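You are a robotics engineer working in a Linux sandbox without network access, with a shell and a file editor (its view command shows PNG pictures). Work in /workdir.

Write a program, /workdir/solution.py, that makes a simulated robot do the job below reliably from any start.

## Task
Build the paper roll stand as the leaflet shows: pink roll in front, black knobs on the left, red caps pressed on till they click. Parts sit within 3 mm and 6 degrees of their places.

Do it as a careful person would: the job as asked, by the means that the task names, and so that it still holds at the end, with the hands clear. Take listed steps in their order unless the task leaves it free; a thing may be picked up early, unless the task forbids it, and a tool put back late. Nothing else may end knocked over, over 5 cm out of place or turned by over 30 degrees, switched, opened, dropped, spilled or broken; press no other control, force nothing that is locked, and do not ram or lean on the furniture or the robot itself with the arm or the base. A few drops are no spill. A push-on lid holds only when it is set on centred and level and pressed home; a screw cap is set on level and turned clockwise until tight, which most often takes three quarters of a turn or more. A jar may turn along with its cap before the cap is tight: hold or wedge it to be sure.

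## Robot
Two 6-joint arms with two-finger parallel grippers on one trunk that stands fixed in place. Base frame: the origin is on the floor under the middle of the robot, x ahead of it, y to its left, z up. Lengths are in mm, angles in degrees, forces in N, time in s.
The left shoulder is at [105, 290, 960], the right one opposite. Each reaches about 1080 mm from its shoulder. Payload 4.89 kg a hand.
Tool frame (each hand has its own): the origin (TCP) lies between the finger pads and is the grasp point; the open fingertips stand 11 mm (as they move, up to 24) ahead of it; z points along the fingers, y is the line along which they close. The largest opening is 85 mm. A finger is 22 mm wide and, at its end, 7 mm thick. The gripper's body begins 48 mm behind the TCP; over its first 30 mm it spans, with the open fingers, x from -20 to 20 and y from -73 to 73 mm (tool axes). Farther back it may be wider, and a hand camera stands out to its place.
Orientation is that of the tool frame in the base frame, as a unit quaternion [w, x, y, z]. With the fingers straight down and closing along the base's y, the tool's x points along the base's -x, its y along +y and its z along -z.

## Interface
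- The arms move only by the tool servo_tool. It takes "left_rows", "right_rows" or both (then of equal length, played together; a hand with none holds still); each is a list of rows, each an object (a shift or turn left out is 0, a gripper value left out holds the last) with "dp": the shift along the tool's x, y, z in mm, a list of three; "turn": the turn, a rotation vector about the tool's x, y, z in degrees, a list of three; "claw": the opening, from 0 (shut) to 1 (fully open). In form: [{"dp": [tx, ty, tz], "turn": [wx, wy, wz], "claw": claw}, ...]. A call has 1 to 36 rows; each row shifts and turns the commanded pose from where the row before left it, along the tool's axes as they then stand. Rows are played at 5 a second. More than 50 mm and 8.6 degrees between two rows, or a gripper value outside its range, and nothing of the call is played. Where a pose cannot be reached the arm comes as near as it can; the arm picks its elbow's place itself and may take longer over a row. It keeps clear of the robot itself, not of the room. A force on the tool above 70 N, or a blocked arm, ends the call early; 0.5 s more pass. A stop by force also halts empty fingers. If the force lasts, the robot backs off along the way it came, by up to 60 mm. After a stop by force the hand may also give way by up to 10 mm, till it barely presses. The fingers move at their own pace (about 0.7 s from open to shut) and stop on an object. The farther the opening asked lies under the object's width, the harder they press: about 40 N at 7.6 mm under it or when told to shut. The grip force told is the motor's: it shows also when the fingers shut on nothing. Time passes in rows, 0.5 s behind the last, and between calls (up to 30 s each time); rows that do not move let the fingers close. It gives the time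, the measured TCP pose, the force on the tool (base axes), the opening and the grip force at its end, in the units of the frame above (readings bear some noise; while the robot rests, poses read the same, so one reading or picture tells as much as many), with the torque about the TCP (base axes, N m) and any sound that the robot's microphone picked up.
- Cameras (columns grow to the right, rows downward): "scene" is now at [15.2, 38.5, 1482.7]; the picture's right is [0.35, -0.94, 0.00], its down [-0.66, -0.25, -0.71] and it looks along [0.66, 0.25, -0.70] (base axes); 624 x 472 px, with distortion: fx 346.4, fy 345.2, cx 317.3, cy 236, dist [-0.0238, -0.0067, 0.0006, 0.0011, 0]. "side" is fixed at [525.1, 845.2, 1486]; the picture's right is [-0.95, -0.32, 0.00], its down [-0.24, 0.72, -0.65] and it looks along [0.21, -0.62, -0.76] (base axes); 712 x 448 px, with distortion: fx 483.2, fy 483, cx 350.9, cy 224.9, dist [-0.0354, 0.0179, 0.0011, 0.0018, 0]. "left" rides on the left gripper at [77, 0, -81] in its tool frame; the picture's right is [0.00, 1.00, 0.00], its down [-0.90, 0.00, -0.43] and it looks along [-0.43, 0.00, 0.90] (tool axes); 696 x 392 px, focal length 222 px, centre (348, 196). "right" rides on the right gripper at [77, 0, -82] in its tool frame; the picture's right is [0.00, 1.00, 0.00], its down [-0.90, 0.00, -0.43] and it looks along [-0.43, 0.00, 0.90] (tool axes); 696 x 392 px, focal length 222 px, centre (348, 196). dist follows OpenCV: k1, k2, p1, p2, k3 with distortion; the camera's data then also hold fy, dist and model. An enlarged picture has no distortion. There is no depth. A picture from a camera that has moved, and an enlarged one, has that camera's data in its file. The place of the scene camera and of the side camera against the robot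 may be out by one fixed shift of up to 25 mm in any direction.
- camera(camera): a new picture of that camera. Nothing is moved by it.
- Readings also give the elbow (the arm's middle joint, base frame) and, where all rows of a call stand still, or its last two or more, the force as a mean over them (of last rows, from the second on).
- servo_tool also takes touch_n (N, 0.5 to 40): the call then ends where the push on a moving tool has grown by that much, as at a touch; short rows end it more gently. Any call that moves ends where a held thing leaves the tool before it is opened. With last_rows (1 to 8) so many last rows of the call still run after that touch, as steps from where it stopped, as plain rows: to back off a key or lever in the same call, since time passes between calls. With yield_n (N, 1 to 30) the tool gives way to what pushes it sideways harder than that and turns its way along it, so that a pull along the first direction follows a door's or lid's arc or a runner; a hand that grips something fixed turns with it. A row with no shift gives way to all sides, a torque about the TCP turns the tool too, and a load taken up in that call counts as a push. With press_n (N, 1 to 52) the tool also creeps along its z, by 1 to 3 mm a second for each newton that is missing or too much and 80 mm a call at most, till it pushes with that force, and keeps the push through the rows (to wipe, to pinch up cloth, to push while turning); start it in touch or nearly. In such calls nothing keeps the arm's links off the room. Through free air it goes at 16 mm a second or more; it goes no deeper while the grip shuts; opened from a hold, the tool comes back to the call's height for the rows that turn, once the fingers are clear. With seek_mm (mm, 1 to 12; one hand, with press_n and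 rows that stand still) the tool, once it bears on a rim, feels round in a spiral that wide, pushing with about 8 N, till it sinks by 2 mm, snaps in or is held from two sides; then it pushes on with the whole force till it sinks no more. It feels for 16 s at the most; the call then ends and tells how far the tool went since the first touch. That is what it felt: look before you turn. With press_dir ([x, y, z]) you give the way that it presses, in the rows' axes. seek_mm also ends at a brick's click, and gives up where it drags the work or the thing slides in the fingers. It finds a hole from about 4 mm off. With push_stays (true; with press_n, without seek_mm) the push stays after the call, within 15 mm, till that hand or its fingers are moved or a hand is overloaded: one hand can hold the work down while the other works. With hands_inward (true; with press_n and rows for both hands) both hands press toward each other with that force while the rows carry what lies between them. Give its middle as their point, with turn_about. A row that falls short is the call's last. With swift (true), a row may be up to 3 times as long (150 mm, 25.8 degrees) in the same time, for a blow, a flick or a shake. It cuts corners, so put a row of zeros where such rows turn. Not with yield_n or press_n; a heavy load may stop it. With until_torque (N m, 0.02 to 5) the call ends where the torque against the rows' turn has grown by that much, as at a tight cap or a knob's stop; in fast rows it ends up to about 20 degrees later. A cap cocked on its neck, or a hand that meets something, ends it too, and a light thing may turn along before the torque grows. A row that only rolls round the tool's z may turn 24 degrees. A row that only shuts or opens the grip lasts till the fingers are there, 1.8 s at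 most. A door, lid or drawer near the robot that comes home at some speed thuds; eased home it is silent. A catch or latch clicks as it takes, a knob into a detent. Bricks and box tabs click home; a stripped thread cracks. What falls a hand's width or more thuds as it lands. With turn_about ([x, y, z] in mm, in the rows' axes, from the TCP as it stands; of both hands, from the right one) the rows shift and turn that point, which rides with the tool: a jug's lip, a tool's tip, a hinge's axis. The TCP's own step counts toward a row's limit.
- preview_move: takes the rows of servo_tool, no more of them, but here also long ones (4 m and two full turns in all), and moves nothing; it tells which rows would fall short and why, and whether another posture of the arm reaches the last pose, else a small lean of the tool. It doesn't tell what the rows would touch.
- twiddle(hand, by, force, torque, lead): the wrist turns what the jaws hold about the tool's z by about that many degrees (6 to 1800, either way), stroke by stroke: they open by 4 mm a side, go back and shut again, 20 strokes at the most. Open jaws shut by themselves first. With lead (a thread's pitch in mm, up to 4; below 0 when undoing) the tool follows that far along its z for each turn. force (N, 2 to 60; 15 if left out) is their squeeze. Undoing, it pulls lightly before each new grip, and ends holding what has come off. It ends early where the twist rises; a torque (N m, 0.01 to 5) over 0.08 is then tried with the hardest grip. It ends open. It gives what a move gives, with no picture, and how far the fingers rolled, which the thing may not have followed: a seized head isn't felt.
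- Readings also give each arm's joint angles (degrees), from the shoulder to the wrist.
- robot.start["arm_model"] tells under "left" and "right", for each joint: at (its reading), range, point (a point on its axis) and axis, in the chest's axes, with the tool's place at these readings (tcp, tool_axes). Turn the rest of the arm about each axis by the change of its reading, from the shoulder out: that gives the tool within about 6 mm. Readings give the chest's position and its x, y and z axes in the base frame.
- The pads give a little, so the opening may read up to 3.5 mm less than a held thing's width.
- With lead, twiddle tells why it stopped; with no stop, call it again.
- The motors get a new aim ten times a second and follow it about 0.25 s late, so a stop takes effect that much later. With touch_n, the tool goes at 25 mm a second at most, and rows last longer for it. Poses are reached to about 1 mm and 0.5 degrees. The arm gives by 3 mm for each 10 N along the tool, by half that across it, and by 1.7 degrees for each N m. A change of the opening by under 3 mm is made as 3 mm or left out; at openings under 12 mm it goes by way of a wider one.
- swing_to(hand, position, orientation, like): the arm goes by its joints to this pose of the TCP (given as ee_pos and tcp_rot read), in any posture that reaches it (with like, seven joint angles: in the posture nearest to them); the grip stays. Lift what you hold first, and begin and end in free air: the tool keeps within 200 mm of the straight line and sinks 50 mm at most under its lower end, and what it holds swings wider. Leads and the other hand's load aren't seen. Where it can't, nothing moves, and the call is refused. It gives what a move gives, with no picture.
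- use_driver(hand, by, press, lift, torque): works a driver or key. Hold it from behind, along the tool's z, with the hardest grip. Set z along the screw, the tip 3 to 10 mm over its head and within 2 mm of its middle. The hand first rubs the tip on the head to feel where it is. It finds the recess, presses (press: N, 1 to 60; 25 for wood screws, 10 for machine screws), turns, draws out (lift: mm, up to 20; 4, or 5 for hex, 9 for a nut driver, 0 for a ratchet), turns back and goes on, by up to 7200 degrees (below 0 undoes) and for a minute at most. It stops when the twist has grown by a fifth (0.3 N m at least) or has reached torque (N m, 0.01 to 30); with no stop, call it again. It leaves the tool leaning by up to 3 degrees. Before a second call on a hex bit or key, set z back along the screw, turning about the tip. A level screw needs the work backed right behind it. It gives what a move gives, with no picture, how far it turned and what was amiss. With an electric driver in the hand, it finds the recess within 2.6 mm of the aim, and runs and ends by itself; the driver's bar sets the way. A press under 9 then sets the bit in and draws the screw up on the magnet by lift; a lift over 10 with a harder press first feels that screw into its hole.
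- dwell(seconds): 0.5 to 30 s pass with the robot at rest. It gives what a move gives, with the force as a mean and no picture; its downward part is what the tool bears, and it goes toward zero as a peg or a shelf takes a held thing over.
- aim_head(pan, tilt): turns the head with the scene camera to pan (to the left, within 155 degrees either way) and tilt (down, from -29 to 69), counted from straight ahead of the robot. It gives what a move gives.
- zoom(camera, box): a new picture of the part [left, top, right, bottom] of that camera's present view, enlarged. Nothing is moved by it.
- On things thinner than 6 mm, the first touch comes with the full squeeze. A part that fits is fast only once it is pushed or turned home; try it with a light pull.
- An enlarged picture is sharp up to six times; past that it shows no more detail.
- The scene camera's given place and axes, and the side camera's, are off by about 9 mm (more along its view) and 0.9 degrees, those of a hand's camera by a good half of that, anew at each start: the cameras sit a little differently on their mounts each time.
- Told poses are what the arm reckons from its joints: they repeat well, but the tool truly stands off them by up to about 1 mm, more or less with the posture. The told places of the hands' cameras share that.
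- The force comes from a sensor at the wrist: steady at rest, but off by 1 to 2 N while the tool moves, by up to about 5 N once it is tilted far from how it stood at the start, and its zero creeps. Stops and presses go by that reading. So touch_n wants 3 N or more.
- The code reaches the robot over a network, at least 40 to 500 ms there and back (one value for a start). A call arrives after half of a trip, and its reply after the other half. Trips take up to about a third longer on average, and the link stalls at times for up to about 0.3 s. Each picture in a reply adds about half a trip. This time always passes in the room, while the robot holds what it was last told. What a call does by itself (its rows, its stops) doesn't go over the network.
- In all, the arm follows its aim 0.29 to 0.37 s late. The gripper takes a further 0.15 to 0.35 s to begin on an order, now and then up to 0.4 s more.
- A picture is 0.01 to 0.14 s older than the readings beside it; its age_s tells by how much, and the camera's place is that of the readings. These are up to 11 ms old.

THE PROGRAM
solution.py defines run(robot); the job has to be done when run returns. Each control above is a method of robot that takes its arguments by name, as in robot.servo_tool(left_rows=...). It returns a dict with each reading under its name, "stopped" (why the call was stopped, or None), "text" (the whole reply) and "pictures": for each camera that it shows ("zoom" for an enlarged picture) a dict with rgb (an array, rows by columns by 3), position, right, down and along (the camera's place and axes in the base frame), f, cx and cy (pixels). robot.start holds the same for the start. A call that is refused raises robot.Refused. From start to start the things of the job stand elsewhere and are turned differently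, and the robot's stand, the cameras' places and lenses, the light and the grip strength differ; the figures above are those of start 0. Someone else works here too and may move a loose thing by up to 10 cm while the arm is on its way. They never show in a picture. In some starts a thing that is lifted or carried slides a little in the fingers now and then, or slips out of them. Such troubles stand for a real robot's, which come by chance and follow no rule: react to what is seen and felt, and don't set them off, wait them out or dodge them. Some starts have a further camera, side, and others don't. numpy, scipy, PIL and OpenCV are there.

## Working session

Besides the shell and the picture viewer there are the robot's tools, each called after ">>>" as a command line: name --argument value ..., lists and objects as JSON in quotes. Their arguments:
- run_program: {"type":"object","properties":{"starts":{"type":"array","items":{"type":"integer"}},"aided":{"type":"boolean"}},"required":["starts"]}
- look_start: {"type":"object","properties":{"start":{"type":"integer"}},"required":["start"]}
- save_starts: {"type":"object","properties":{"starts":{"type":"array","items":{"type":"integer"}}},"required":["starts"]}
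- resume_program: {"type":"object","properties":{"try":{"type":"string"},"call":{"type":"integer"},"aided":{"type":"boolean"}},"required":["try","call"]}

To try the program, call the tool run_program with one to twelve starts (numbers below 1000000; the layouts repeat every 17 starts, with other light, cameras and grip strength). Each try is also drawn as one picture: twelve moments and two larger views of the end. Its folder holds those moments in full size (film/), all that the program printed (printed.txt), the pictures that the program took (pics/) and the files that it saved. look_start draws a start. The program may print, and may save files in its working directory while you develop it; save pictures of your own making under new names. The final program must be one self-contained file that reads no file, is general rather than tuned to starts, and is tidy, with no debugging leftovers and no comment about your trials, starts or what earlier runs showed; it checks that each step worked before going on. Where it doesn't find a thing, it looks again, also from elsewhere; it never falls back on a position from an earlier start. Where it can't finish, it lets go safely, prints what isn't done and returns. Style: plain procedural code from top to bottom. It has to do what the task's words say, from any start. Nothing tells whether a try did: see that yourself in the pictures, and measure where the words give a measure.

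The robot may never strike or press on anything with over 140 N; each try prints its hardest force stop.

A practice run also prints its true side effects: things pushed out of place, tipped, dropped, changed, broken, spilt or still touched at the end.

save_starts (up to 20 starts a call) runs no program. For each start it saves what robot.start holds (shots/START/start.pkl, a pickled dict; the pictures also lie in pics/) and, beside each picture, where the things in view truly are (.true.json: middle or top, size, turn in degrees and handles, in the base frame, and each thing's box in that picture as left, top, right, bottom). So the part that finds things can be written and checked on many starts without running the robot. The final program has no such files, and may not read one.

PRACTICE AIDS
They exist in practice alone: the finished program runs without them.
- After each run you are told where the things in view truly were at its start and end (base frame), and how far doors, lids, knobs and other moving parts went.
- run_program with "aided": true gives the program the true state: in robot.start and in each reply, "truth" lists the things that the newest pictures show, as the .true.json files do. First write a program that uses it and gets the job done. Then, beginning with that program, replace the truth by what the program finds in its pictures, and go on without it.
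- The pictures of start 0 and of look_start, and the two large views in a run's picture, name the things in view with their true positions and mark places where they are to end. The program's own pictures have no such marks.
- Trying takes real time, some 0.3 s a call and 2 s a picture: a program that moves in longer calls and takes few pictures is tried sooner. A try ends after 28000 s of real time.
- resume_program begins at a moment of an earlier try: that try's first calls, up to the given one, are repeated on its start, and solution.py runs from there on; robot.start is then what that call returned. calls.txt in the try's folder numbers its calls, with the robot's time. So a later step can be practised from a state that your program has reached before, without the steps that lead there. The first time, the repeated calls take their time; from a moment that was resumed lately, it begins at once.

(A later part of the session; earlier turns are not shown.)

```bash
cd /workdir && cat src/e_looking.py src/y_dev.py src/z_main.py
```

```text
# ---------------------------------------------------------------- keeping track of the parts

NAMES = {'base': ['base'], 'bar': ['bar 1', 'bar 2'], 'pink': ['pink roll'], 'side': ['side 1', 'side 2'],
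         'brown': ['brown roll'], 'spindle': ['spindle 1', 'spindle 2'], 'cap': ['cap 1', 'cap 2']}
ROLLS = NAMES['pink'] + NAMES['brown']
KIND = {name: kind for kind, names in NAMES.items() for name in names}
FACE = np.array([[(middle + x, -100, z) for x in range(-26, 27, 2) for z in range(13, 22)]  # the label and its flanks
                 for middle in (0, -66, 66)], float)


def pose_of(name):
    return W['parts'][name]['T']


def middle_of(name):
    return apply(pose_of(name), np.mean(BOUNDS[KIND[name]], 0))


def set_stand(T):
    """Enters a new pose of the base; the parts that are built in go along."""
    change = T @ inv(pose_of('base'))
    for name in ['base', *W['built']]:
        W['parts'][name]['T'] = change @ pose_of(name)


def set_table(height):
    """Enters a better height of the table; what lies loose on it goes along."""
    change = shift(0, 0, height - W['table'])
    for name in W['parts'].keys() - {'base', *W['built'], *W['left']['load'], *W['right']['load']}:
        W['parts'][name]['T'] = change @ pose_of(name)
    W.update({'table': height, 'table frame': change @ W['table frame']})


def looking_down(hand, target, lean, swing):
    """The tool pointing down, leaning out toward the target and swung about its own axis."""
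    out = unit((target - shoulder(hand)) * [1, 1, 0])
    return turn(np.cross(Z, out), -lean) @ turn(Z, swing) @ frame([0, 0, 0], -Z, np.cross(Z, out))


def view_pose(hand, target, height, aside, points):
    """A free pose of the hand whose camera looks down at the target from about that height and sees the points."""
    best, least = None, np.inf
    for lift, lean, swing in itertools.product((0, 50, 110), (0, 12, 25, 38), (0, -35, 35, -70, 70, -100, 100)):
        T = looking_down(hand, target, lean, aside + swing)
        sight = T[:3, :3] @ unit([-0.25, 0, 1])
        T[:3, 3] = target - sight * (height + lift) / -sight[2] - T[:3, :3] @ MOUNT[:3, 3]
        unseen = 0 if points is None else hidden(planned_view(hand, T), points, None).mean()
        if unseen < least and spare_reach(hand, T) > 10 and clearance(hand, T, 85, W[hand]['load']) > 20:
            best, least = T, unseen
    if best is None:
        raise Trouble(f'the {hand} hand has no place to look from')
    return best


def look_from_above(hand, target, height, aside=0.0, points=None):
    travel(hand, view_pose(hand, np.asarray(target, float), height, aside, points), 85)
    return snap(hand, points)


def track(name, views, freedom=ON_TABLE, far=15, angle=6, axes=None):
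    """Corrects a part's pose from the views; false if it is not seen near where it was."""
    kind = KIND[name]
    axes = shift(middle_of(name)) if axes is None else axes
    T, agree = fit_widely(kind, pose_of(name), views, freedom, [name], axes, far, angle)
    log('track', name, (inv(pose_of(name)) @ T)[:3, 3], rotvec(inv(pose_of(name)) @ T), agree, 'view', views[0].get('id'))  # DEV
    if agree < GOOD_FIT[kind]:
        return False
    W['parts'][name]['T'] = T
    return True


def track_stand(view):
    """Corrects the pose of the stand from a view, seeking farther if it is in doubt; false if it is not seen.

    What tilt the view shows is the camera's: 'levelled' gets the camera's pose that goes with the level stand.
    """
    stand, seen, best = pose_of('base'), None, 0.0
    for far, angle in ((0, 0), (15, 6), (120, 36)):
        T = fit_widely('stand', stand, [view], ON_TABLE, None, stand, far, angle)[0]
        T, agree = fit('stand', T, [view], ANY_WAY, None, T, (2.5, 1.5, 1, 1))
        log('stand', (inv(stand) @ T)[:3, 3], rotvec(inv(stand) @ T), agree, 'view', view.get('id'))  # DEV
        if agree > best + 0.05 and T[2, 2] > np.cos(np.radians(1.5)) and abs(T[2, 3] - W['table']) < 4:
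            seen, best = T, agree
        if best > 0.7:
            break
    if best < 0.58:
        return False
    pivot = np.clip(apply(inv(seen), view['tool'][:3, 3]), [-95, -75, 0], [95, 75, 50])
    set_stand(shift(apply(seen, pivot)) @ turn(Z, heading(seen[:, 0])) @ shift(-pivot))
    set_table((W['table'] + pose_of('base')[2, 3]) / 2)
    view['levelled'] = pose_of('base') @ inv(seen) @ view['T']
    return True


def find_stand(hand):
    """Looks at the stand from above, from more places if need be; gives the view that shows it."""
    for x, y, height, aside in ((0, 0, 250, 0), (0, -80, 330, 40), (0, -80, 330, -40), (90, 0, 330, 0), (-90, 0, 330, 0)):
        view = look_from_above(hand, pose_of('base')[:3, 3] + W['table frame'][:3, :3] @ [x, y, 40], height, aside)
        if track_stand(view):
            return view
    raise Trouble('the stand was not found')


def hover(hand, tool, opening=None):
    """Goes to the pose that tool() gives over the stand, and makes sure there that the stand is where it was."""
    for _ in range(4):
        stand = pose_of('base')
        travel(hand, tool(), opening)
        view = snap(hand)
        if not track_stand(view):
            if W[hand]['load']:
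                break
            find_stand(hand)
        elif apart(stand, pose_of('base'))[0] < 5:
            return view
    raise Trouble('the stand is not where it was')


def track_in_hand(hand, name, views, freedom=IN_PINCH):
    """Measures how a part lies between the fingers."""
    arm, kind = W[hand], KIND[name]
    T, agree = fit_widely(kind, pose_of(name), views, freedom, [name], arm['T'], 18, 21)
    if kind == 'bar':  # it is seen edge on, so a slide counts only if it shows clearly
        as_gripped = fit(kind, pose_of(name), views, FIXED, [name], reaches=(1.5,))
        log('   as gripped', as_gripped[1], 'full', agree)  # DEV
        T, agree = as_gripped if as_gripped[1] > agree - 0.3 else (T, agree)
    change = inv(arm['T']) @ T @ inv(arm['load'][name])
    log('in hand', name, change[:3, 3], rotvec(change), agree, 'view', views[0].get('id'))  # DEV
    if agree < GOOD_FIT[kind]:
        raise Trouble(f'{name} is not seen as it should lie in the fingers')
    for held in arm['load']:
        arm['load'][held] = change @ arm['load'][held]
        W['parts'][held]['T'] = arm['T'] @ arm['load'][held]


def mark_surroundings():
    """Keeps the hands off the rests, the leaflet behind the base and whatever stands beside the kit."""
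    parts, table = W['parts'], W['table frame']
    for rest, names in (('rest', NAMES['spindle']), ('cradle', ROLLS)):
        middle = np.mean([middle_of(name) for name in names], 0)
        parts[rest] = {'kind': rest, 'T': shift(*middle[:2], W['table']) @ turn(Z, heading(pose_of(names[0])[:, 0]))}
    parts['leaflet'] = {'kind': 'leaflet', 'T': table @ shift(0, 140, 0)}
    points = np.vstack([apply(inv(table) @ p['T'], SKIN[p['kind']]) for p in parts.values() if p['kind'] in EDGES])
    low, high = W['extent'] = points.min(0), points.max(0)
    W['hull'] = ConvexHull(apply(table, np.vstack([points, (low[0], 120, 0), (high[0], 120, 0)]))[:, :2]).equations
    parts['things on the right'] = {'kind': 'neighbours', 'T': table @ shift(high[0] + 70, 0, 0)}
    parts['things on the left'] = {'kind': 'neighbours', 'T': table @ shift(low[0] - 120, 0, 0) @ turn(Z, 180)}


def label_pose(hand, T, height):
    """A free pose of the hand whose camera sees the front face of a base at T; None if there is none."""
    face = apply(T, FACE.reshape(-1, 3)[::8])
    out = unit((face.mean(0) - shoulder(hand)) * [1, 1, 0])
    for slope, back, lean, swing in itertools.product((0.7, 0.45), (40, 120, 200), (0, 15, 30), (0, -45, 45, -90, 90)):
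        tool = looking_down(hand, face.mean(0), lean, swing)
        tool[:3, 3] = face.mean(0) + height * (Z - slope * T[:3, 1]) - back * out - tool[:3, :3] @ MOUNT[:3, 3]
        if (unit(apply(tool, MOUNT[:3, 3]) - face.mean(0)) @ -T[:3, 1] > 0.3 and spare_reach(hand, tool) > 10
                and hidden(planned_view(hand, tool), face, ['base']).mean() < 0.05 and clearance(hand, tool, 85) > 20):
            return tool
    return None


def label_brightness(hand, T, height):
    """How much brighter the middle of the front face of a base at T is than its flanks; None if it cannot be seen."""
    tool = label_pose(hand, T, height)
    if tool is None:
        return None
    travel(hand, tool, 85)
    view = snap(hand, apply(T, FACE.reshape(-1, 3)))
    blue = sample(view, view['image'], project(view, apply(T, FACE))[0])[..., 2] / W[hand]['white'][2]
    log('label', np.percentile(blue[0], 70), np.median(blue[1]), np.median(blue[2]), 'view', view.get('id'))  # DEV
    return np.percentile(blue[0], 70) - min(np.median(blue[1]), np.median(blue[2]))


def find_front(hand):
    """Turns the base's frame so that the face with the label is its front."""
    faces = sorted((pose_of('base') @ turn(Z, a) for a in (0, 180)), key=lambda T: T[:3, 1] @ (shoulder(hand) - T[:3, 3]))
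    for height in (230, 290, 190):
        blank = []
        for k, T in enumerate(faces):
            mark = label_brightness(hand, T, height) if T[:3, 1] @ W['table frame'][:3, 1] > -0.85 else None
            if mark is not None and mark > 0.15:
                return set_stand(T)
            blank += [k] * int(mark is not None and mark < 0.07)
        if len(blank) == 1:
            return set_stand(faces[1 - blank[0]])
    raise Trouble('the label on the base was not found')


def find_base_roughly():
    """The base as the head camera shows it, turning the head if need be."""
    picture = W['robot'].start['pictures']['scene']
    for pan in (None, 0, 40, -40, 80, -80):
        if pan is not None:
            call('aim_head', pan=pan, tilt=42)
            picture = call('camera', camera='scene')['pictures']['scene']
        view = make_view(picture)
        view['white'] = table_white([view])
        if search('base', ['base'], [view], [450, 0], 750, step=6):
            return W['parts'].pop('base')['T']
    raise Trouble('the base was not found')


def table_frame(base):
    """At the base, square to it, with y away from the robot."""
    away = heading(base[:3, 3])
    return shift(*base[:2, 3], W['table']) @ turn(Z, away + wrap(heading(base[:3, 0]) - away, 90) - 90)


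def park(hand):
    travel(hand, frame(shoulder(hand) + [400, 0, 140], -Z, Y), 85)


def take_over(hand):
    """Gets the other hand out of the way, and lets this one's camera see the colour of the table."""
    park(other(hand))
    if 'white' not in W[hand]:
        W[hand]['white'] = table_white([look_from_above(hand, apply(W['table frame'], [0, -40, 0]), 280)])


def survey():
    """Finds the whole kit with the hand that is nearer to it."""
    rough = find_base_roughly()
    hand = min(HANDS, key=lambda h: norm(rough[:3, 3] - shoulder(h)))
    park(other(hand))
    for h in HANDS:
        for _ in range(3):
            if calibrate_camera(h):
                break
            slide(h, shift(-40, 0, 20) @ W[h]['aim'])
        else:
            raise Trouble(f'the {h} camera does not show the fingers')
    table, views = table_frame(rough), []
    spots = [(-260, -100, 230), (0, -100, 230), (200, -100, 230)]
    for more in (spots, [(-330, -180, 220), (330, -180, 220)], [(-130, -220, 260), (130, -220, 260), (0, -30, 300)]):
        for spot in more:
            travel(hand, drawn_in(hand, frame(apply(table, spot), -Z, -table[:3, 0]), 20), 85)
            views.append(snap(hand))
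        W[hand]['white'] = table_white(views)
        for kind, names in NAMES.items():
            missing = [name for name in names if name not in W['parts']]
            if missing and search(kind, missing, views, table[:3, 3], 520) == ['base']:
                W['parts']['base']['T'] = fit('base', pose_of('base'), views, ON_LEVEL)[0]
                W['table'] = pose_of('base')[2, 3]
                log('table', W['table'])  # DEV
        if all(name in W['parts'] for name in KIND):
            break
    else:
        raise Trouble('not found: ' + ', '.join(name for name in KIND if name not in W['parts']))
    for name in KIND:
        track(name, views, ON_LEVEL if 'roll' in name else ON_TABLE, far=0, angle=0)
    W['table frame'] = table_frame(pose_of('base'))
    mark_surroundings()
    find_front(hand)
    W['hands'] = hand, other(hand)


import pickle, time  # DEV
DEV = {'views': [], 'log': None, 'tag': ''}  # DEV
np.set_printoptions(suppress=True, precision=2, linewidth=200)  # DEV


def log(*words):  # DEV
    if DEV['log'] is None: DEV['log'] = open('log.txt', 'w')  # DEV
    words = [round(float(w), 2) if isinstance(w, (float, np.floating)) else w for w in words]  # DEV
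    print(f"[{W.get('reply', {}).get('t', 0):.0f}|{DEV.get('n', 0)}]", *words, file=DEV['log'], flush=True)  # DEV


def dev_call(control, arguments, reply):  # DEV
    DEV['n'] = DEV.get('n', 0) + 1  # DEV
    if reply.get('truth'): DEV['truth'] = reply['truth']  # DEV
    extra = [l for l in reply['text'].split('\n') if l and not l.startswith(('t:', 'left_', 'right_', 'chest', 'head pan', 'left joints', 'right joints'))]  # DEV
    if control == 'servo_tool' and (extra or len(arguments) > 1):  # DEV
        h = 'left' if 'left_rows' in arguments else 'right'  # DEV
        log('   ', h, {k: v for k, v in arguments.items() if 'rows' not in k}, W[h]['T'][:3, 3], 'F', W[h]['force'], 'w', W[h]['opening'], ' | '.join(extra).replace('; the commanded pose now lies on the row\'s line, as far along as the tool got', '')[:330])  # DEV


def dev_view(view, rgb):  # DEV
    if DEV.get('off'): return  # DEV
    d = {k: v for k, v in view.items() if k != 'image'}  # DEV
    d.update(png=cv2.imencode('.png', rgb)[1], truth=DEV.get('truth'), parts={n: dict(p) for n, p in W.get('parts', {}).items()}, n=DEV.get('n', 0), table=W.get('table'))  # DEV
    view['id'] = d['id'] = len(DEV['views']); DEV['views'].append(0)  # DEV
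    with open('views.pkl', 'ab') as f: pickle.dump(d, f)  # DEV




def save_state(tag):  # DEV
    pickle.dump({k: v for k, v in W.items() if k != 'robot'}, open(f'W_{tag}.pkl', 'wb')); log('SAVED', tag)  # DEV


def load_state(robot, path, n):  # DEV
    W.update(pickle.load(open(path, 'rb'))); W['robot'] = robot; DEV['n'] = n  # DEV


# ---------------------------------------------------------------- the job

def start_up(robot):
    W.update(robot=robot, parts={}, built=[], places={}, threaded={}, lost=[], table=740.0,
             model=robot.start['arm_model'], chest=np.array(robot.start['chest position']))
    for hand in HANDS:
        W[hand] = {'load': {}, 'samples': 1, 'mount': MOUNT}
    take_in(robot.start)
    for hand in HANDS:
        W[hand]['aim'] = W[hand]['T']


def free_hands():
    """Puts back what the hands hold and lifts them off the work."""
    for hand in HANDS:
        arm = W[hand]
        if arm['load']:
            try:
                slide(hand, raised(hand, arm['aim'], max(0, 30 - room_at(hand, arm['aim']))), 8)
                lay_down(hand, next(iter(arm['load'])), arm['taken from'])
            except Trouble:
                W['lost'] += list(arm['load'])
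                if arm['load']:
                    slide(hand, shift(0, 0, W['table'] - arm['T'][2, 3]) @ arm['aim'], 5, touch_n=4)
        if arm['load'] or arm['T'][2, 3] < W['table'] + 150:
            let_go(hand, 8 if arm['load'] or arm['opening'] > 2 else 0, W['table'] + 170 - arm['T'][2, 3])


def seek_missing(views, middle, radius):
    """Looks in the views for the parts that have no entry, however they lie."""
    for kind, names in NAMES.items():
        for roll, spindle in itertools.product(ROLLS, names if kind == 'spindle' else ()):
            fitting = W['threaded'].get(roll, spindle) == spindle and roll in W['parts'] and spindle not in W['parts']
            if fitting and find_knob(roll, spindle, views) is not None:
                W['threaded'][roll] = spindle
        missing = [name for name in names if name not in W['parts']]
        found = search(kind, missing, views, middle, radius, True) if missing else []
        W['threaded'] = {roll: spindle for roll, spindle in W['threaded'].items() if spindle not in found}


def find_again(hand):
    """Seeks the lost parts, and any that they have knocked, from more and more places."""
    lost, W['lost'], views = W['lost'], [], []
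    last = np.r_[middle_of(lost[0])[:2], W['table']]
    near = [name for name in KIND if name not in ['base', *W['built'], *lost] and norm(middle_of(name) - last) < 170]
    for spots, radius in (([(60, 20), (-60, -100)], 200), ([(190, -60), (-190, 0)], 330), ([(340, 0), (-340, -60)], 520)):
        for x, y in spots:
            try:
                views.append(look_from_above(hand, last + W['table frame'][:3, :3] @ [x, y, 0], 280))
            except Trouble:
                continue
        old = {name: W['parts'].pop(name) for name in set(lost)}
        for name in near:
            if not (track(name, views, far=0) and colour_agrees(KIND[name], pose_of(name), views, 0)):
                old[name] = W['parts'].pop(name)
        seek_missing(views, last, radius)
        lost, near = [name for name in old if name not in W['parts']], []
        W['parts'].update({name: old[name] for name in lost})
        if not lost:
            break


def take_stock():
    """After a mishap: finds the stand and whatever is not where it was."""
    hand = W['hands'][0]
    take_over(hand)
    find_stand(hand)
    if W['lost']:
        find_again(hand)


def persist(step, *arguments):
    for attempt in range(6):
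        try:
            if attempt:
                free_hands()
            if attempt and 'hands' in W:
                take_stock()
            return step(*arguments)
        except Trouble as trouble:
            log('TROUBLE', trouble)  # DEV
            print(f'{step.__name__}: {trouble}')
            if attempt == 5 or DEV.get('strict'):  # DEV
                raise  # DEV
            if attempt == 5:
                raise


def frame_needs():
    hand = W['hands'][0]
    return [(hand, [(shift(s * SIDE_X, 0, SIDE_Z) @ G, cost) for G, cost in side_grips()]) for s in BOTH] + [
        (hand, [(shift(0, s * BAR_Y, BAR_Z) @ G, cost) for G, cost in bar_grips()]) for s in BOTH]


def roll_needs():
    return [(W['hands'][0], [(shift(0, AXLE_Y, AXLE_Z + 50) @ G, cost) for G, cost in roll_grips()[:42]])]


def build():
    persist(survey)
    persist(bring_within_reach, frame_needs(), False)
    for s in BOTH:
        persist(build_in, 'side', shift(s * SIDE_X, 0, SIDE_Z), side_grips(), 14)
    for s in (1, -1):
        persist(build_in, 'bar', shift(0, s * BAR_Y, BAR_Z), bar_grips(), 20)
    save_state('frame')  # DEV
    persist(bring_within_reach, cap_needs() + roll_needs(), True)
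    save_state('moved')  # DEV
    for roll, y in (('pink roll', -AXLE_Y), ('brown roll', AXLE_Y)):
        persist(hang_roll, roll, y)
        persist(push_home, roll)
        save_state(roll[0])  # DEV
    for roll in ('brown roll', 'pink roll'):
        persist(press_cap, roll)
    save_state('caps')  # DEV
    take_over(W['hands'][0])
    for roll in ('brown roll', 'pink roll'):
        persist(centre, roll)
    inspect(W['hands'][0], W['built'])


def run(robot):
    start_up(robot)
    try:
        build()
    except Trouble as trouble:
        print('not done:', trouble)
        free_hands()
```

```bash
cd /workdir && cat src/f_handling.py
```

```text
# ---------------------------------------------------------------- gripping, seating and dragging

SPINDLE_GRIP = 60  # from the knob
PROBES = {'side': (0,), 'bar': (0, 2, -2, 4, -4, 6, -6)}  # shifts along the stand at which a part is tried


def pinch(width, pad_middle, z, y, cost):
    """A grip (the tool's pose in the part's frame) both ways round, by a spot 12 mm behind the fingertips."""
    origin = np.array(pad_middle, float) - unit(z) * (fingertip(width) - 12)
    return [(frame(origin, z, s * np.array(y, float)), cost) for s in BOTH]


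def leaning(angle, toward):
    """Downward, leaning by that angle toward a level direction."""
    return np.sin(np.radians(angle)) * np.array(toward, float) - np.cos(np.radians(angle)) * Z


def side_grips():
    return [grip for lean in (0, -12, 12, -24, 24, -36, 36) for y in (0, -12, 12) for z, cost in ((76, 0), (84, 2))
            for grip in pinch(20, (0, y, z), leaning(lean, Y), X, abs(lean) / 8 + abs(y) / 6 + cost)]


def post_grips():
    """Grips on a side's middle post, at a slant, so that it can be taken lying and set down standing."""
    grips = []
    for s, lean in itertools.product(BOTH, (45, 35, 55, 25, 10, -5, -20, -35)):
        z = leaning(90 - lean, -s * X)
        tip = np.array([s * (11 * abs(z[2]) - 8.5), 0, 71.5 + 11 * abs(z[0])])
        grips += pinch(POST, tip - 12 * z, z, Y, 3 + abs(lean - 45) / 15)
    return grips


def bar_grips():
    return [grip for lean in (0, -15, 15, -30, 30) for x in (0, -20, 20, -40, 40, -55, 55, -75, 75)
            for grip in pinch(12, (x, 0, 16.5 + abs(lean) / 9), leaning(lean, X), Y, abs(lean) / 6 + abs(x) / 12)]


def end_grips(angle, end):
    """Grips near one end of a bar that lies rolled over by that angle."""
    width, height = (22, 7.5) if angle % 180 else (12, 5.5)
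    return [(shift(0, 0, 11) @ turn(X, -angle) @ G, cost) for lean in (0, -15, 15, -30, 30) for x in (45, 58)
            for G, cost in pinch(width, (end * x, 0, height + abs(lean) / 8), leaning(lean, X), Y, abs(lean) / 6)]


def roll_grips():
    return [(turn(X, swing) @ G, cost + abs(swing) / 5) for swing in (0, -10, 10, -20, 20)
            for lean in (0, -12, 12, -24, 24, -36, 36) for x in (0, -20, 20) for deep, extra in ((8, 0), (5, 2))
            for G, cost in pinch(52, (x, 0, (12 - deep) * np.cos(np.radians(lean))), leaning(lean, X), Y,
                                 abs(lean) / 8 + abs(x) / 10 + extra)]


def spindle_grips(either_way=False):
    """Grips on the shaft, leaning so that the camera sights along it from behind the knob."""
    return [(turn(X, swing) @ G, cost + abs(swing) / 5 + (height - 4) / 2) for swing in (0, -15, 15, -30, 30)
            for lean in (23, 19, 30) + (0, -15, -30) * either_way for height in (4, 7)
            for G, cost in pinch(16, (SPINDLE_GRIP, 0, height), leaning(lean, X), Y, abs(lean - 23) / 6)
            if either_way or G[0, 0] < 0]


def cap_grips(either_way=False):
    """Grips at a slant, so that a cap can be taken standing, or with the later ones lying, and pressed on."""
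    tips = [(40, 10.6, -8.4, 0), (30, 9, -9.5, 1.5), (50, 11.9, -7.1, 1.5), (50, 11.9, -4.4, 5), (60, 13, -5.5, 6)]
    grips = []
    for slant, x, depth, cost in tips + [(90, 11, -9, 6), (130, 10.1, -4.4, 6)] * either_way:
        z = leaning(90 - slant, -X)
        grips += [(G, cost + 3 * (G[2, 0] < 0)) for G, cost in pinch(26, [x, 0, depth] - 12 * z, z, Y, cost)]
    return grips


def jaws(name, G):
    """The width of a part in a grip, and how much farther the fingers may open there."""
    if KIND[name] == 'side' and abs(G[1, 1]) > 0.7:
        return POST, 4
    return 22 if KIND[name] == 'bar' and abs(G[2, 1]) > 0.7 else WIDTH[KIND[name]], 12


def reach_cost(hand, T, lift=45):
    """What it costs to work at T and just above it; infinite if that is out of reach."""
    spare, roll = posture(hand, T)[:2]
    spare = min(spare, posture(hand, shift(0, 0, lift) @ T)[0])
    if spare < 8 or abs(roll) > 160:
        return np.inf
    return max(0, 35 - spare) / 8 + max(0, abs(roll) - 100) / 20 + abs(roll) / 200


def same_poses(name, T=None):
    """The poses to grip a part from that leave it as it lies; a round part gets its z upward."""
    T = pose_of(name) if T is None else T
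    if KIND[name] in ('side', 'bar'):
        return [T]
    if abs(T[2, 0]) > 0.7:
        return [T @ turn(X, a) for a in range(0, 360, 20)]
    across = np.cross(Z, T[:3, 0])
    return [frame(T[:3, 3], np.cross(T[:3, 0], across), across)]


def choose_grip(hand, name, grips, goals, skip=(), spot=None):
    """The best way to take a part from where it lies, or from that spot, to one of the goals; None if there is none.

    Gives the cost, the grip, the part's pose to start from, the goal and the opening to come with.
    """
    starts, options = same_poses(name, spot), []
    for G, cost in grips:
        takes = [(reach_cost(hand, T @ G), T) for T in starts if (T @ G)[2, 2] < -0.3]
        takes = [take for take in takes if take[0] < np.inf]
        puts = [(reach_cost(hand, T @ G) + extra, T) for T, extra in goals] if takes else []
        options += [(cost + a + b, G, start, goal) for a, start in takes for b, goal in puts if b < np.inf]
    best, known = None, {}

    def room(T, opening):
        key = T.round(2).tobytes()
        if key not in known:
            known[key] = clearance(hand, T, opening, [name, *skip], 8)
        return known[key]

    for cost, G, start, goal in sorted(options, key=lambda option: option[0]):
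        if best and cost > best[0]:
            break
        width, spare = jaws(name, G)
        taking = room(start @ G, width + 5)
        putting = room(goal @ G, width + 5) if taking > -1 else -1
        cost += 2 * (max(0, 3 - taking) + max(0, 2 - putting))
        if putting > -1 and (not best or cost < best[0]):
            best = cost, G, start, goal, width + min(spare, 5 + np.clip(taking - 1, 0, 6))
    if spot is None: log('grip', name, len(options), *([best[0], best[1][:3, 3], 'z', (best[2] @ best[1])[:3, 2], 'room', room(best[2] @ best[1], 0), room(best[3] @ best[1], 0)] if best else ['none']))  # DEV
    return best


def raised(hand, T, height):
    return drawn_in(hand, shift(0, 0, height) @ T, 3)


def close_on(hand, width):
    set_fingers(hand, max(0, width - 9))
    log('closed', W[hand]['opening'], 'F', W[hand]['force'], W['reply'][hand + '_grip_force'])  # DEV
    if not width - 4 < W[hand]['opening'] < width + 2:
        raise Trouble('the grip missed')


def let_go(hand, gap=6.0, height=50):
    """Opens the fingers a little and lifts them off."""
    arm = W[hand]
    set_fingers(hand, arm['opening'] + min([gap] + [jaws(name, inv(T))[1] + 1 for name, T in arm['load'].items()]))
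    arm['load'] = {}
    slide(hand, raised(hand, arm['aim'], height), 15)


def able_hands(name, grips, goals, skip=()):
    return [hand for hand in W['hands'] if choose_grip(hand, name, grips, goals, skip)]


def hand_for(name, grips, goals, skip=()):
    """A hand that can take a part to one of the goals, made ready for it."""
    hands = able_hands(name, grips, goals, skip)
    if not hands:
        raise Trouble(f'neither hand can take {name} where it is to go')
    take_over(hands[0])
    return hands[0]


def pick_up(hand, name, grips, goals, skip=(), riders=(), lift=40):
    """Takes a part, after a last look at it, with a grip that suits one of the goals; gives that goal's number."""
    kind = KIND[name]
    choice = choose_grip(hand, name, grips, goals, [*skip, *riders])
    if choice is None:
        raise Trouble(f'{name} cannot be gripped where it lies')
    G, start, goal, opening = choice[1:]
    W['parts'][name]['T'] = start
    travel(hand, raised(hand, start @ G, 55), 60 if kind in ('side', 'bar', 'spindle') else 85)
    views = [snap(hand)]
    seen = track(name, views, ON_TABLE[:2] if abs(start[2, 0]) > 0.7 else ON_TABLE)
    grip = pose_of(name) @ G
    for rider in riders:
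        W['parts'][rider]['T'] = pose_of(name) @ inv(start) @ pose_of(rider)
    moved = max(apart(start @ G, grip)) > (2.5 if kind == 'bar' else 6)
    if moved or not seen or not colour_agrees(kind, pose_of(name), views, 0):
        W['lost'] += [name, *riders]
        raise Trouble(f'{name} is not where it was')
    slide(hand, drawn_in(hand, shift(42 * unit(Z - grip[2, 1] * grip[:3, 1])) @ grip, 3), opening=opening)
    if slide(hand, grip, 5, touch_n=6) and apart(W[hand]['T'], grip)[0] > 3:
        W['lost'] += [name, *riders]
        raise Trouble(f'the fingers met something on their way to {name}')
    close_on(hand, jaws(name, G)[0])
    into_hand = inv(W[hand]['T'] @ shift(0, (inv(W[hand]['T']) @ grip)[1, 3], 0))
    W[hand].update({'load': {held: into_hand @ pose_of(held) for held in (name, *riders)},
                    'held width': W[hand]['opening'], 'taken from': pose_of(name)})
    if slide(hand, raised(hand, grip, lift), 10):
        raise Trouble(f'{name} could not be lifted')
    log('lifted', name, 'F', W[hand]['force'], W['reply'][hand + '_wrist_torque'])  # DEV
    return next(k for k, (T, _) in enumerate(goals) if T is goal)


def tool_for(hand, name, T):
    return T @ inv(W[hand]['load'][name])


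def lay_down(hand, name, T):
    """Sets the held part down at T and lets go of it."""
    travel(hand, raised(hand, tool_for(hand, name, T), 30))
    try:
        track_in_hand(hand, name, [snap(hand)])
    except Trouble:
        W['lost'] += list(W[hand]['load'])
    slide(hand, tool_for(hand, name, shift(0, 0, 20 if name in W['lost'] else 8) @ T), 10)
    slide(hand, tool_for(hand, name, shift(0, 0, -5) @ T), 3, touch_n=4)
    change, held = T @ inv(pose_of(name)), list(W[hand]['load'])
    poses = [change @ pose_of(n) for n in held]
    let_go(hand, 10, 60)
    for n, pose in zip(held, poses):
        W['parts'][n]['T'] = pose


def put_away(hand, name, T):
    """Lays the held part down at T and looks where it has come to rest."""
    lay_down(hand, name, T)
    set_fingers(hand, 85)
    if not track(name, [snap(hand)], far=25, angle=12):
        W['lost'].append(name)
        raise Trouble(f'{name} did not stay where it was laid')


def move_to_table(name, grips, spots):
    """Takes a part to one of the spots; gives that spot's number."""
    hand = hand_for(name, grips, spots)
    k = pick_up(hand, name, grips, spots)
    put_away(hand, name, spots[k][0])
    return k


def beyond_table(points):
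    """How far the points reach out of the part of the table between the kit and the leaflet."""
    return max(0, (points[:, :2] @ W['hull'][:, :2].T + W['hull'][:, 2]).max())


def centred(name, lie):
    return shift(-apply(lie, SKIN[KIND[name]]).mean(0) * [1, 1, 0]) @ lie


def free_spots(name, lie, hands=HANDS):
    """The roomiest poses on the table, near one of the hands, for a part that rests in the given way, with costs."""
    lie = centred(name, lie)
    points, spots = apply(lie, SKIN[KIND[name]][::7]), []
    for yaw in range(0, 360, 45):
        options = []
        for x, y in itertools.product(range(-360, 361, 40), range(-260, 101, 20)):
            T = W['table frame'] @ shift(x, y, 0) @ turn(Z, yaw)
            out, far = beyond_table(apply(T, points)), min(norm((T[:3, 3] - shoulder(hand))[:2]) for hand in hands)
            if out < 35 and beyond_table(T[None, :3, 3]) < 12 and far < 980:
                gap = gap_to_parts(apply(T, points), [name], 80)
                cost = (80 - gap) / 8 + out / 5 + np.hypot(x, y) / 200 + max(0, far - 860) / 15
                options += [(T @ lie, cost)] * int(gap > 15)
        spots += sorted(options, key=lambda option: option[1])[:2]
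    return spots


def board_spots(name, lie):
    """Free poses on the base board for a part that rests in the given way, with their costs."""
    poses = [pose_of('base') @ shift(x, 0, 24) @ turn(Z, yaw) @ centred(name, lie)
             for x in (-25, 25) for yaw in range(0, 360, 30)]
    gaps = [gap_to_parts(apply(T, SKIN[KIND[name]]), [name, 'base'], 40) for T in poses]
    return [(T, (40 - gap) / 8) for T, gap in zip(poses, gaps) if gap > 8]


def serving(name, spots, hands, grips, goals, skip=()):
    """Those spots from which one of the hands can take a part on to a goal, with the cost of that added."""
    ways = [[way[0] for way in (choose_grip(hand, name, grips, goals, skip, T) for hand in hands) if way] for T, _ in spots]
    return [(T, cost + min(onward)) for (T, cost), onward in zip(spots, ways) if onward]


def stand_up(name, grips, goals):
    """Stands a fallen side up on the base board, after laying it there first if it lies awkwardly."""
    upright = serving(name, board_spots(name, np.eye(4)), W['hands'], grips, goals)
    if not able_hands(name, post_grips(), upright):
        flat = board_spots(name, shift(0, 0, 10) @ turn(Y, -90 * np.sign(pose_of(name)[2, 0])))
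        move_to_table(name, post_grips(), serving(name, flat, W['hands'], post_grips(), upright))
    move_to_table(name, post_grips(), upright)


def meeting_poses(giver, angle, new_angle):
    """Poses of a bar between the hands, with its face that is up toward the giver and the next toward the taker."""
    side = np.sign(shoulder(giver)[1])
    faces = frame([0, 0, 0], turn(X, -angle)[:3, 2], turn(X, -new_angle)[:3, 2])
    T = frame([0, 0, 0], Z + side * Y, Z - side * Y) @ inv(faces)
    return [(shift(x, 0, W['table'] + 230) @ turn(Z, yaw) @ T, abs(yaw) / 25) for x in (520, 600) for yaw in (0, -25, 25)]


def turn_over(name, grips, goals):
    """Gives a fallen bar a quarter turn toward upright by passing it from one hand to the other."""
    angle = 90 * round(np.degrees(np.arctan2(*pose_of(name)[2, 1:3])) / 90)
    new_angle = 0 if angle % 180 else 90
    for giver, end in itertools.product(W['hands'], BOTH):
        taker, giving, taking = other(giver), end_grips(angle, end), end_grips(new_angle, -end)
        spots = free_spots(name, LIES['bar'][new_angle // 90][0], [taker])
        spots = spots if new_angle else serving(name, spots, W['hands'], grips, goals)
        meetings = serving(name, meeting_poses(giver, angle, new_angle), [taker], taking, spots)
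        if choose_grip(giver, name, giving, meetings):
            break
    else:
        raise Trouble(f'{name} cannot be turned over')
    take_over(giver)
    meeting = meetings[pick_up(giver, name, giving, meetings)][0]
    G, _, spot = choose_grip(taker, name, taking, spots, (), meeting)[1:4]
    travel(giver, tool_for(giver, name, meeting))
    track_in_hand(giver, name, [snap(giver)])
    grip = pose_of(name) @ G
    travel(taker, grip @ shift(0, 0, -55), 45)
    if slide(taker, grip, 5, touch_n=6) and apart(W[taker]['T'], grip)[0] > 3:
        raise Trouble(f'the fingers met something on their way to {name}')
    close_on(taker, jaws(name, G)[0])
    W[taker].update({'load': {name: inv(G)}, 'held width': W[taker]['opening'], 'taken from': spot})
    W[giver]['load'] = {}
    set_fingers(giver, 45)
    slide(giver, W[giver]['aim'] @ shift(0, 0, -70))
    take_over(taker)
    put_away(taker, name, spot)


def seat(hand, name, place, depth):
    """Lowers the held part by that depth into its place on the stand, feeling for the way in if need be."""
    def goal(height, along=0.0):
        return tool_for(hand, name, pose_of('base') @ shift(along, 0, height) @ place)

    def short():
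        return (W[hand]['T'] - goal(0))[2, 3]

    for attempt in range(5):
        track_in_hand(hand, name, [hover(hand, lambda: goal(depth + 20))])
        slide(hand, goal(depth + 4), 10)
        for along in PROBES.get(KIND[name], (0, 2, -2)):
            if along:
                slide(hand, shift(0, 0, 4) @ W[hand]['T'])
                slide(hand, goal(short(), along), 3, touch_n=6)
            slide(hand, goal(-5, along), 3, touch_n=5)
            log('seat', name, along, (inv(place) @ inv(pose_of('base')) @ pose_of(name))[:3, 3], W[hand]['force'])  # DEV
            if short() < (6 if 'roll' in name else 2.5):
                return
        if attempt and KIND[name] == 'side':
            play(hand, [W[hand]['aim']] * 3, press_n=10, seek_mm=4, press_dir=(W[hand]['T'][:3, :3].T @ -Z).tolist())
            log('seek', name, (inv(place) @ inv(pose_of('base')) @ pose_of(name))[:3, 3])  # DEV
            if short() < 2.5:
                return
        slide(hand, shift(0, 0, depth + 20 - short()) @ W[hand]['T'], 8)
    raise Trouble(f'{name} does not go into its place')


def enter(name, place):
    """Notes that a part is built in."""
    W['parts'][name]['T'] = pose_of('base') @ place
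    W['places'][name] = place
    W['built'] = [n for n in W['built'] if n != name] + [name]


def on_stand(name):
    """A part's pose in the stand's frame."""
    return inv(pose_of('base')) @ pose_of(name)


def misfit(name, views):
    """Measures a built-in part; gives how far its worse end lies from its place, infinite if it is not seen."""
    place, kind = pose_of('base') @ W['places'][name], KIND[name]
    freedom = np.eye(6)[{'side': [2, 0, 1, 5, 4, 3], 'bar': [2, 4]}.get(kind, [0, 2, 1])]
    if not track(name, views, freedom, axes=place @ shift(np.mean(BOUNDS[kind], 0))):
        return np.inf
    ends = np.array(BOUNDS[kind])
    return norm(apply(pose_of(name), ends) - apply(place, ends), axis=1).max()


def inspect(hand, names, doubt=2.0):
    """The misfits of built-in parts, seen from two sides and, where that leaves a doubt, from more."""
    views, corners = [], np.array(list(itertools.product((-115, 115), (-85, 85), (20, 105))))
    for x, y, aside in ((-70, -120, 0), (120, 0, 0), (-130, 10, -30), (70, -130, 30)):
        target = pose_of('base')[:3, 3] + W['table frame'][:3, :3] @ [x, y, 60]
        view = look_from_above(hand, target, 220, aside, apply(pose_of('base'), corners))
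        if not track_stand(view):
            view = find_stand(hand)
        views.append((view, inv(pose_of('base')) @ view['levelled']))
        if len(views) > 1:
            misfits = [misfit(name, [dict(v, T=pose_of('base') @ T) for v, T in views]) for name in names]
            log('misfits', dict(zip(names, np.round(misfits, 1).tolist())))  # DEV
            if max(misfits) < doubt:
                break
    return misfits


def build_in(kind, place, grips, depth):
    """Takes one of two like parts, a fallen one first, and lowers it into the place."""
    def urgency(name):
        if pose_of(name)[2, 2] > 0.99 and pose_of(name)[2, 3] < W['table'] + 5:
            return 1 if able_hands(name, grips, goals) else 2, norm(middle_of(name) - goals[0][0][:3, 3])
        holds = post_grips() if kind == 'side' else [g for a in (90, 180, 270) for s in BOTH for g in end_grips(a, s)]
        return 0 if able_hands(name, grips + holds, [(pose_of(name), 0)]) else 3, -middle_of(name)[2]

    goals = [(pose_of('base') @ place @ turn(Z, a), 0) for a in (0, 180)]
    name = min((name for name in NAMES[kind] if name not in W['built']), key=urgency)
    for _ in range(3):
        if able_hands(name, grips, goals):
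            break
        if pose_of(name)[2, 2] < 0.8:
            (stand_up if kind == 'side' else turn_over)(name, grips, goals)
        else:
            move_to_table(name, grips, serving(name, free_spots(name, np.eye(4)), W['hands'], grips, goals))
    hand = hand_for(name, grips, goals)
    place = place @ turn(Z, 180 * pick_up(hand, name, grips, goals))
    seat(hand, name, place, depth)
    let_go(hand)
    enter(name, place)
    off = inspect(hand, [name])[0]
    if off > 3:
        W['built'].remove(name)
        W['lost'] += [name] * int(off == np.inf)
        raise Trouble(f'{name} does not sit in its place')
    enter(name, place)
```

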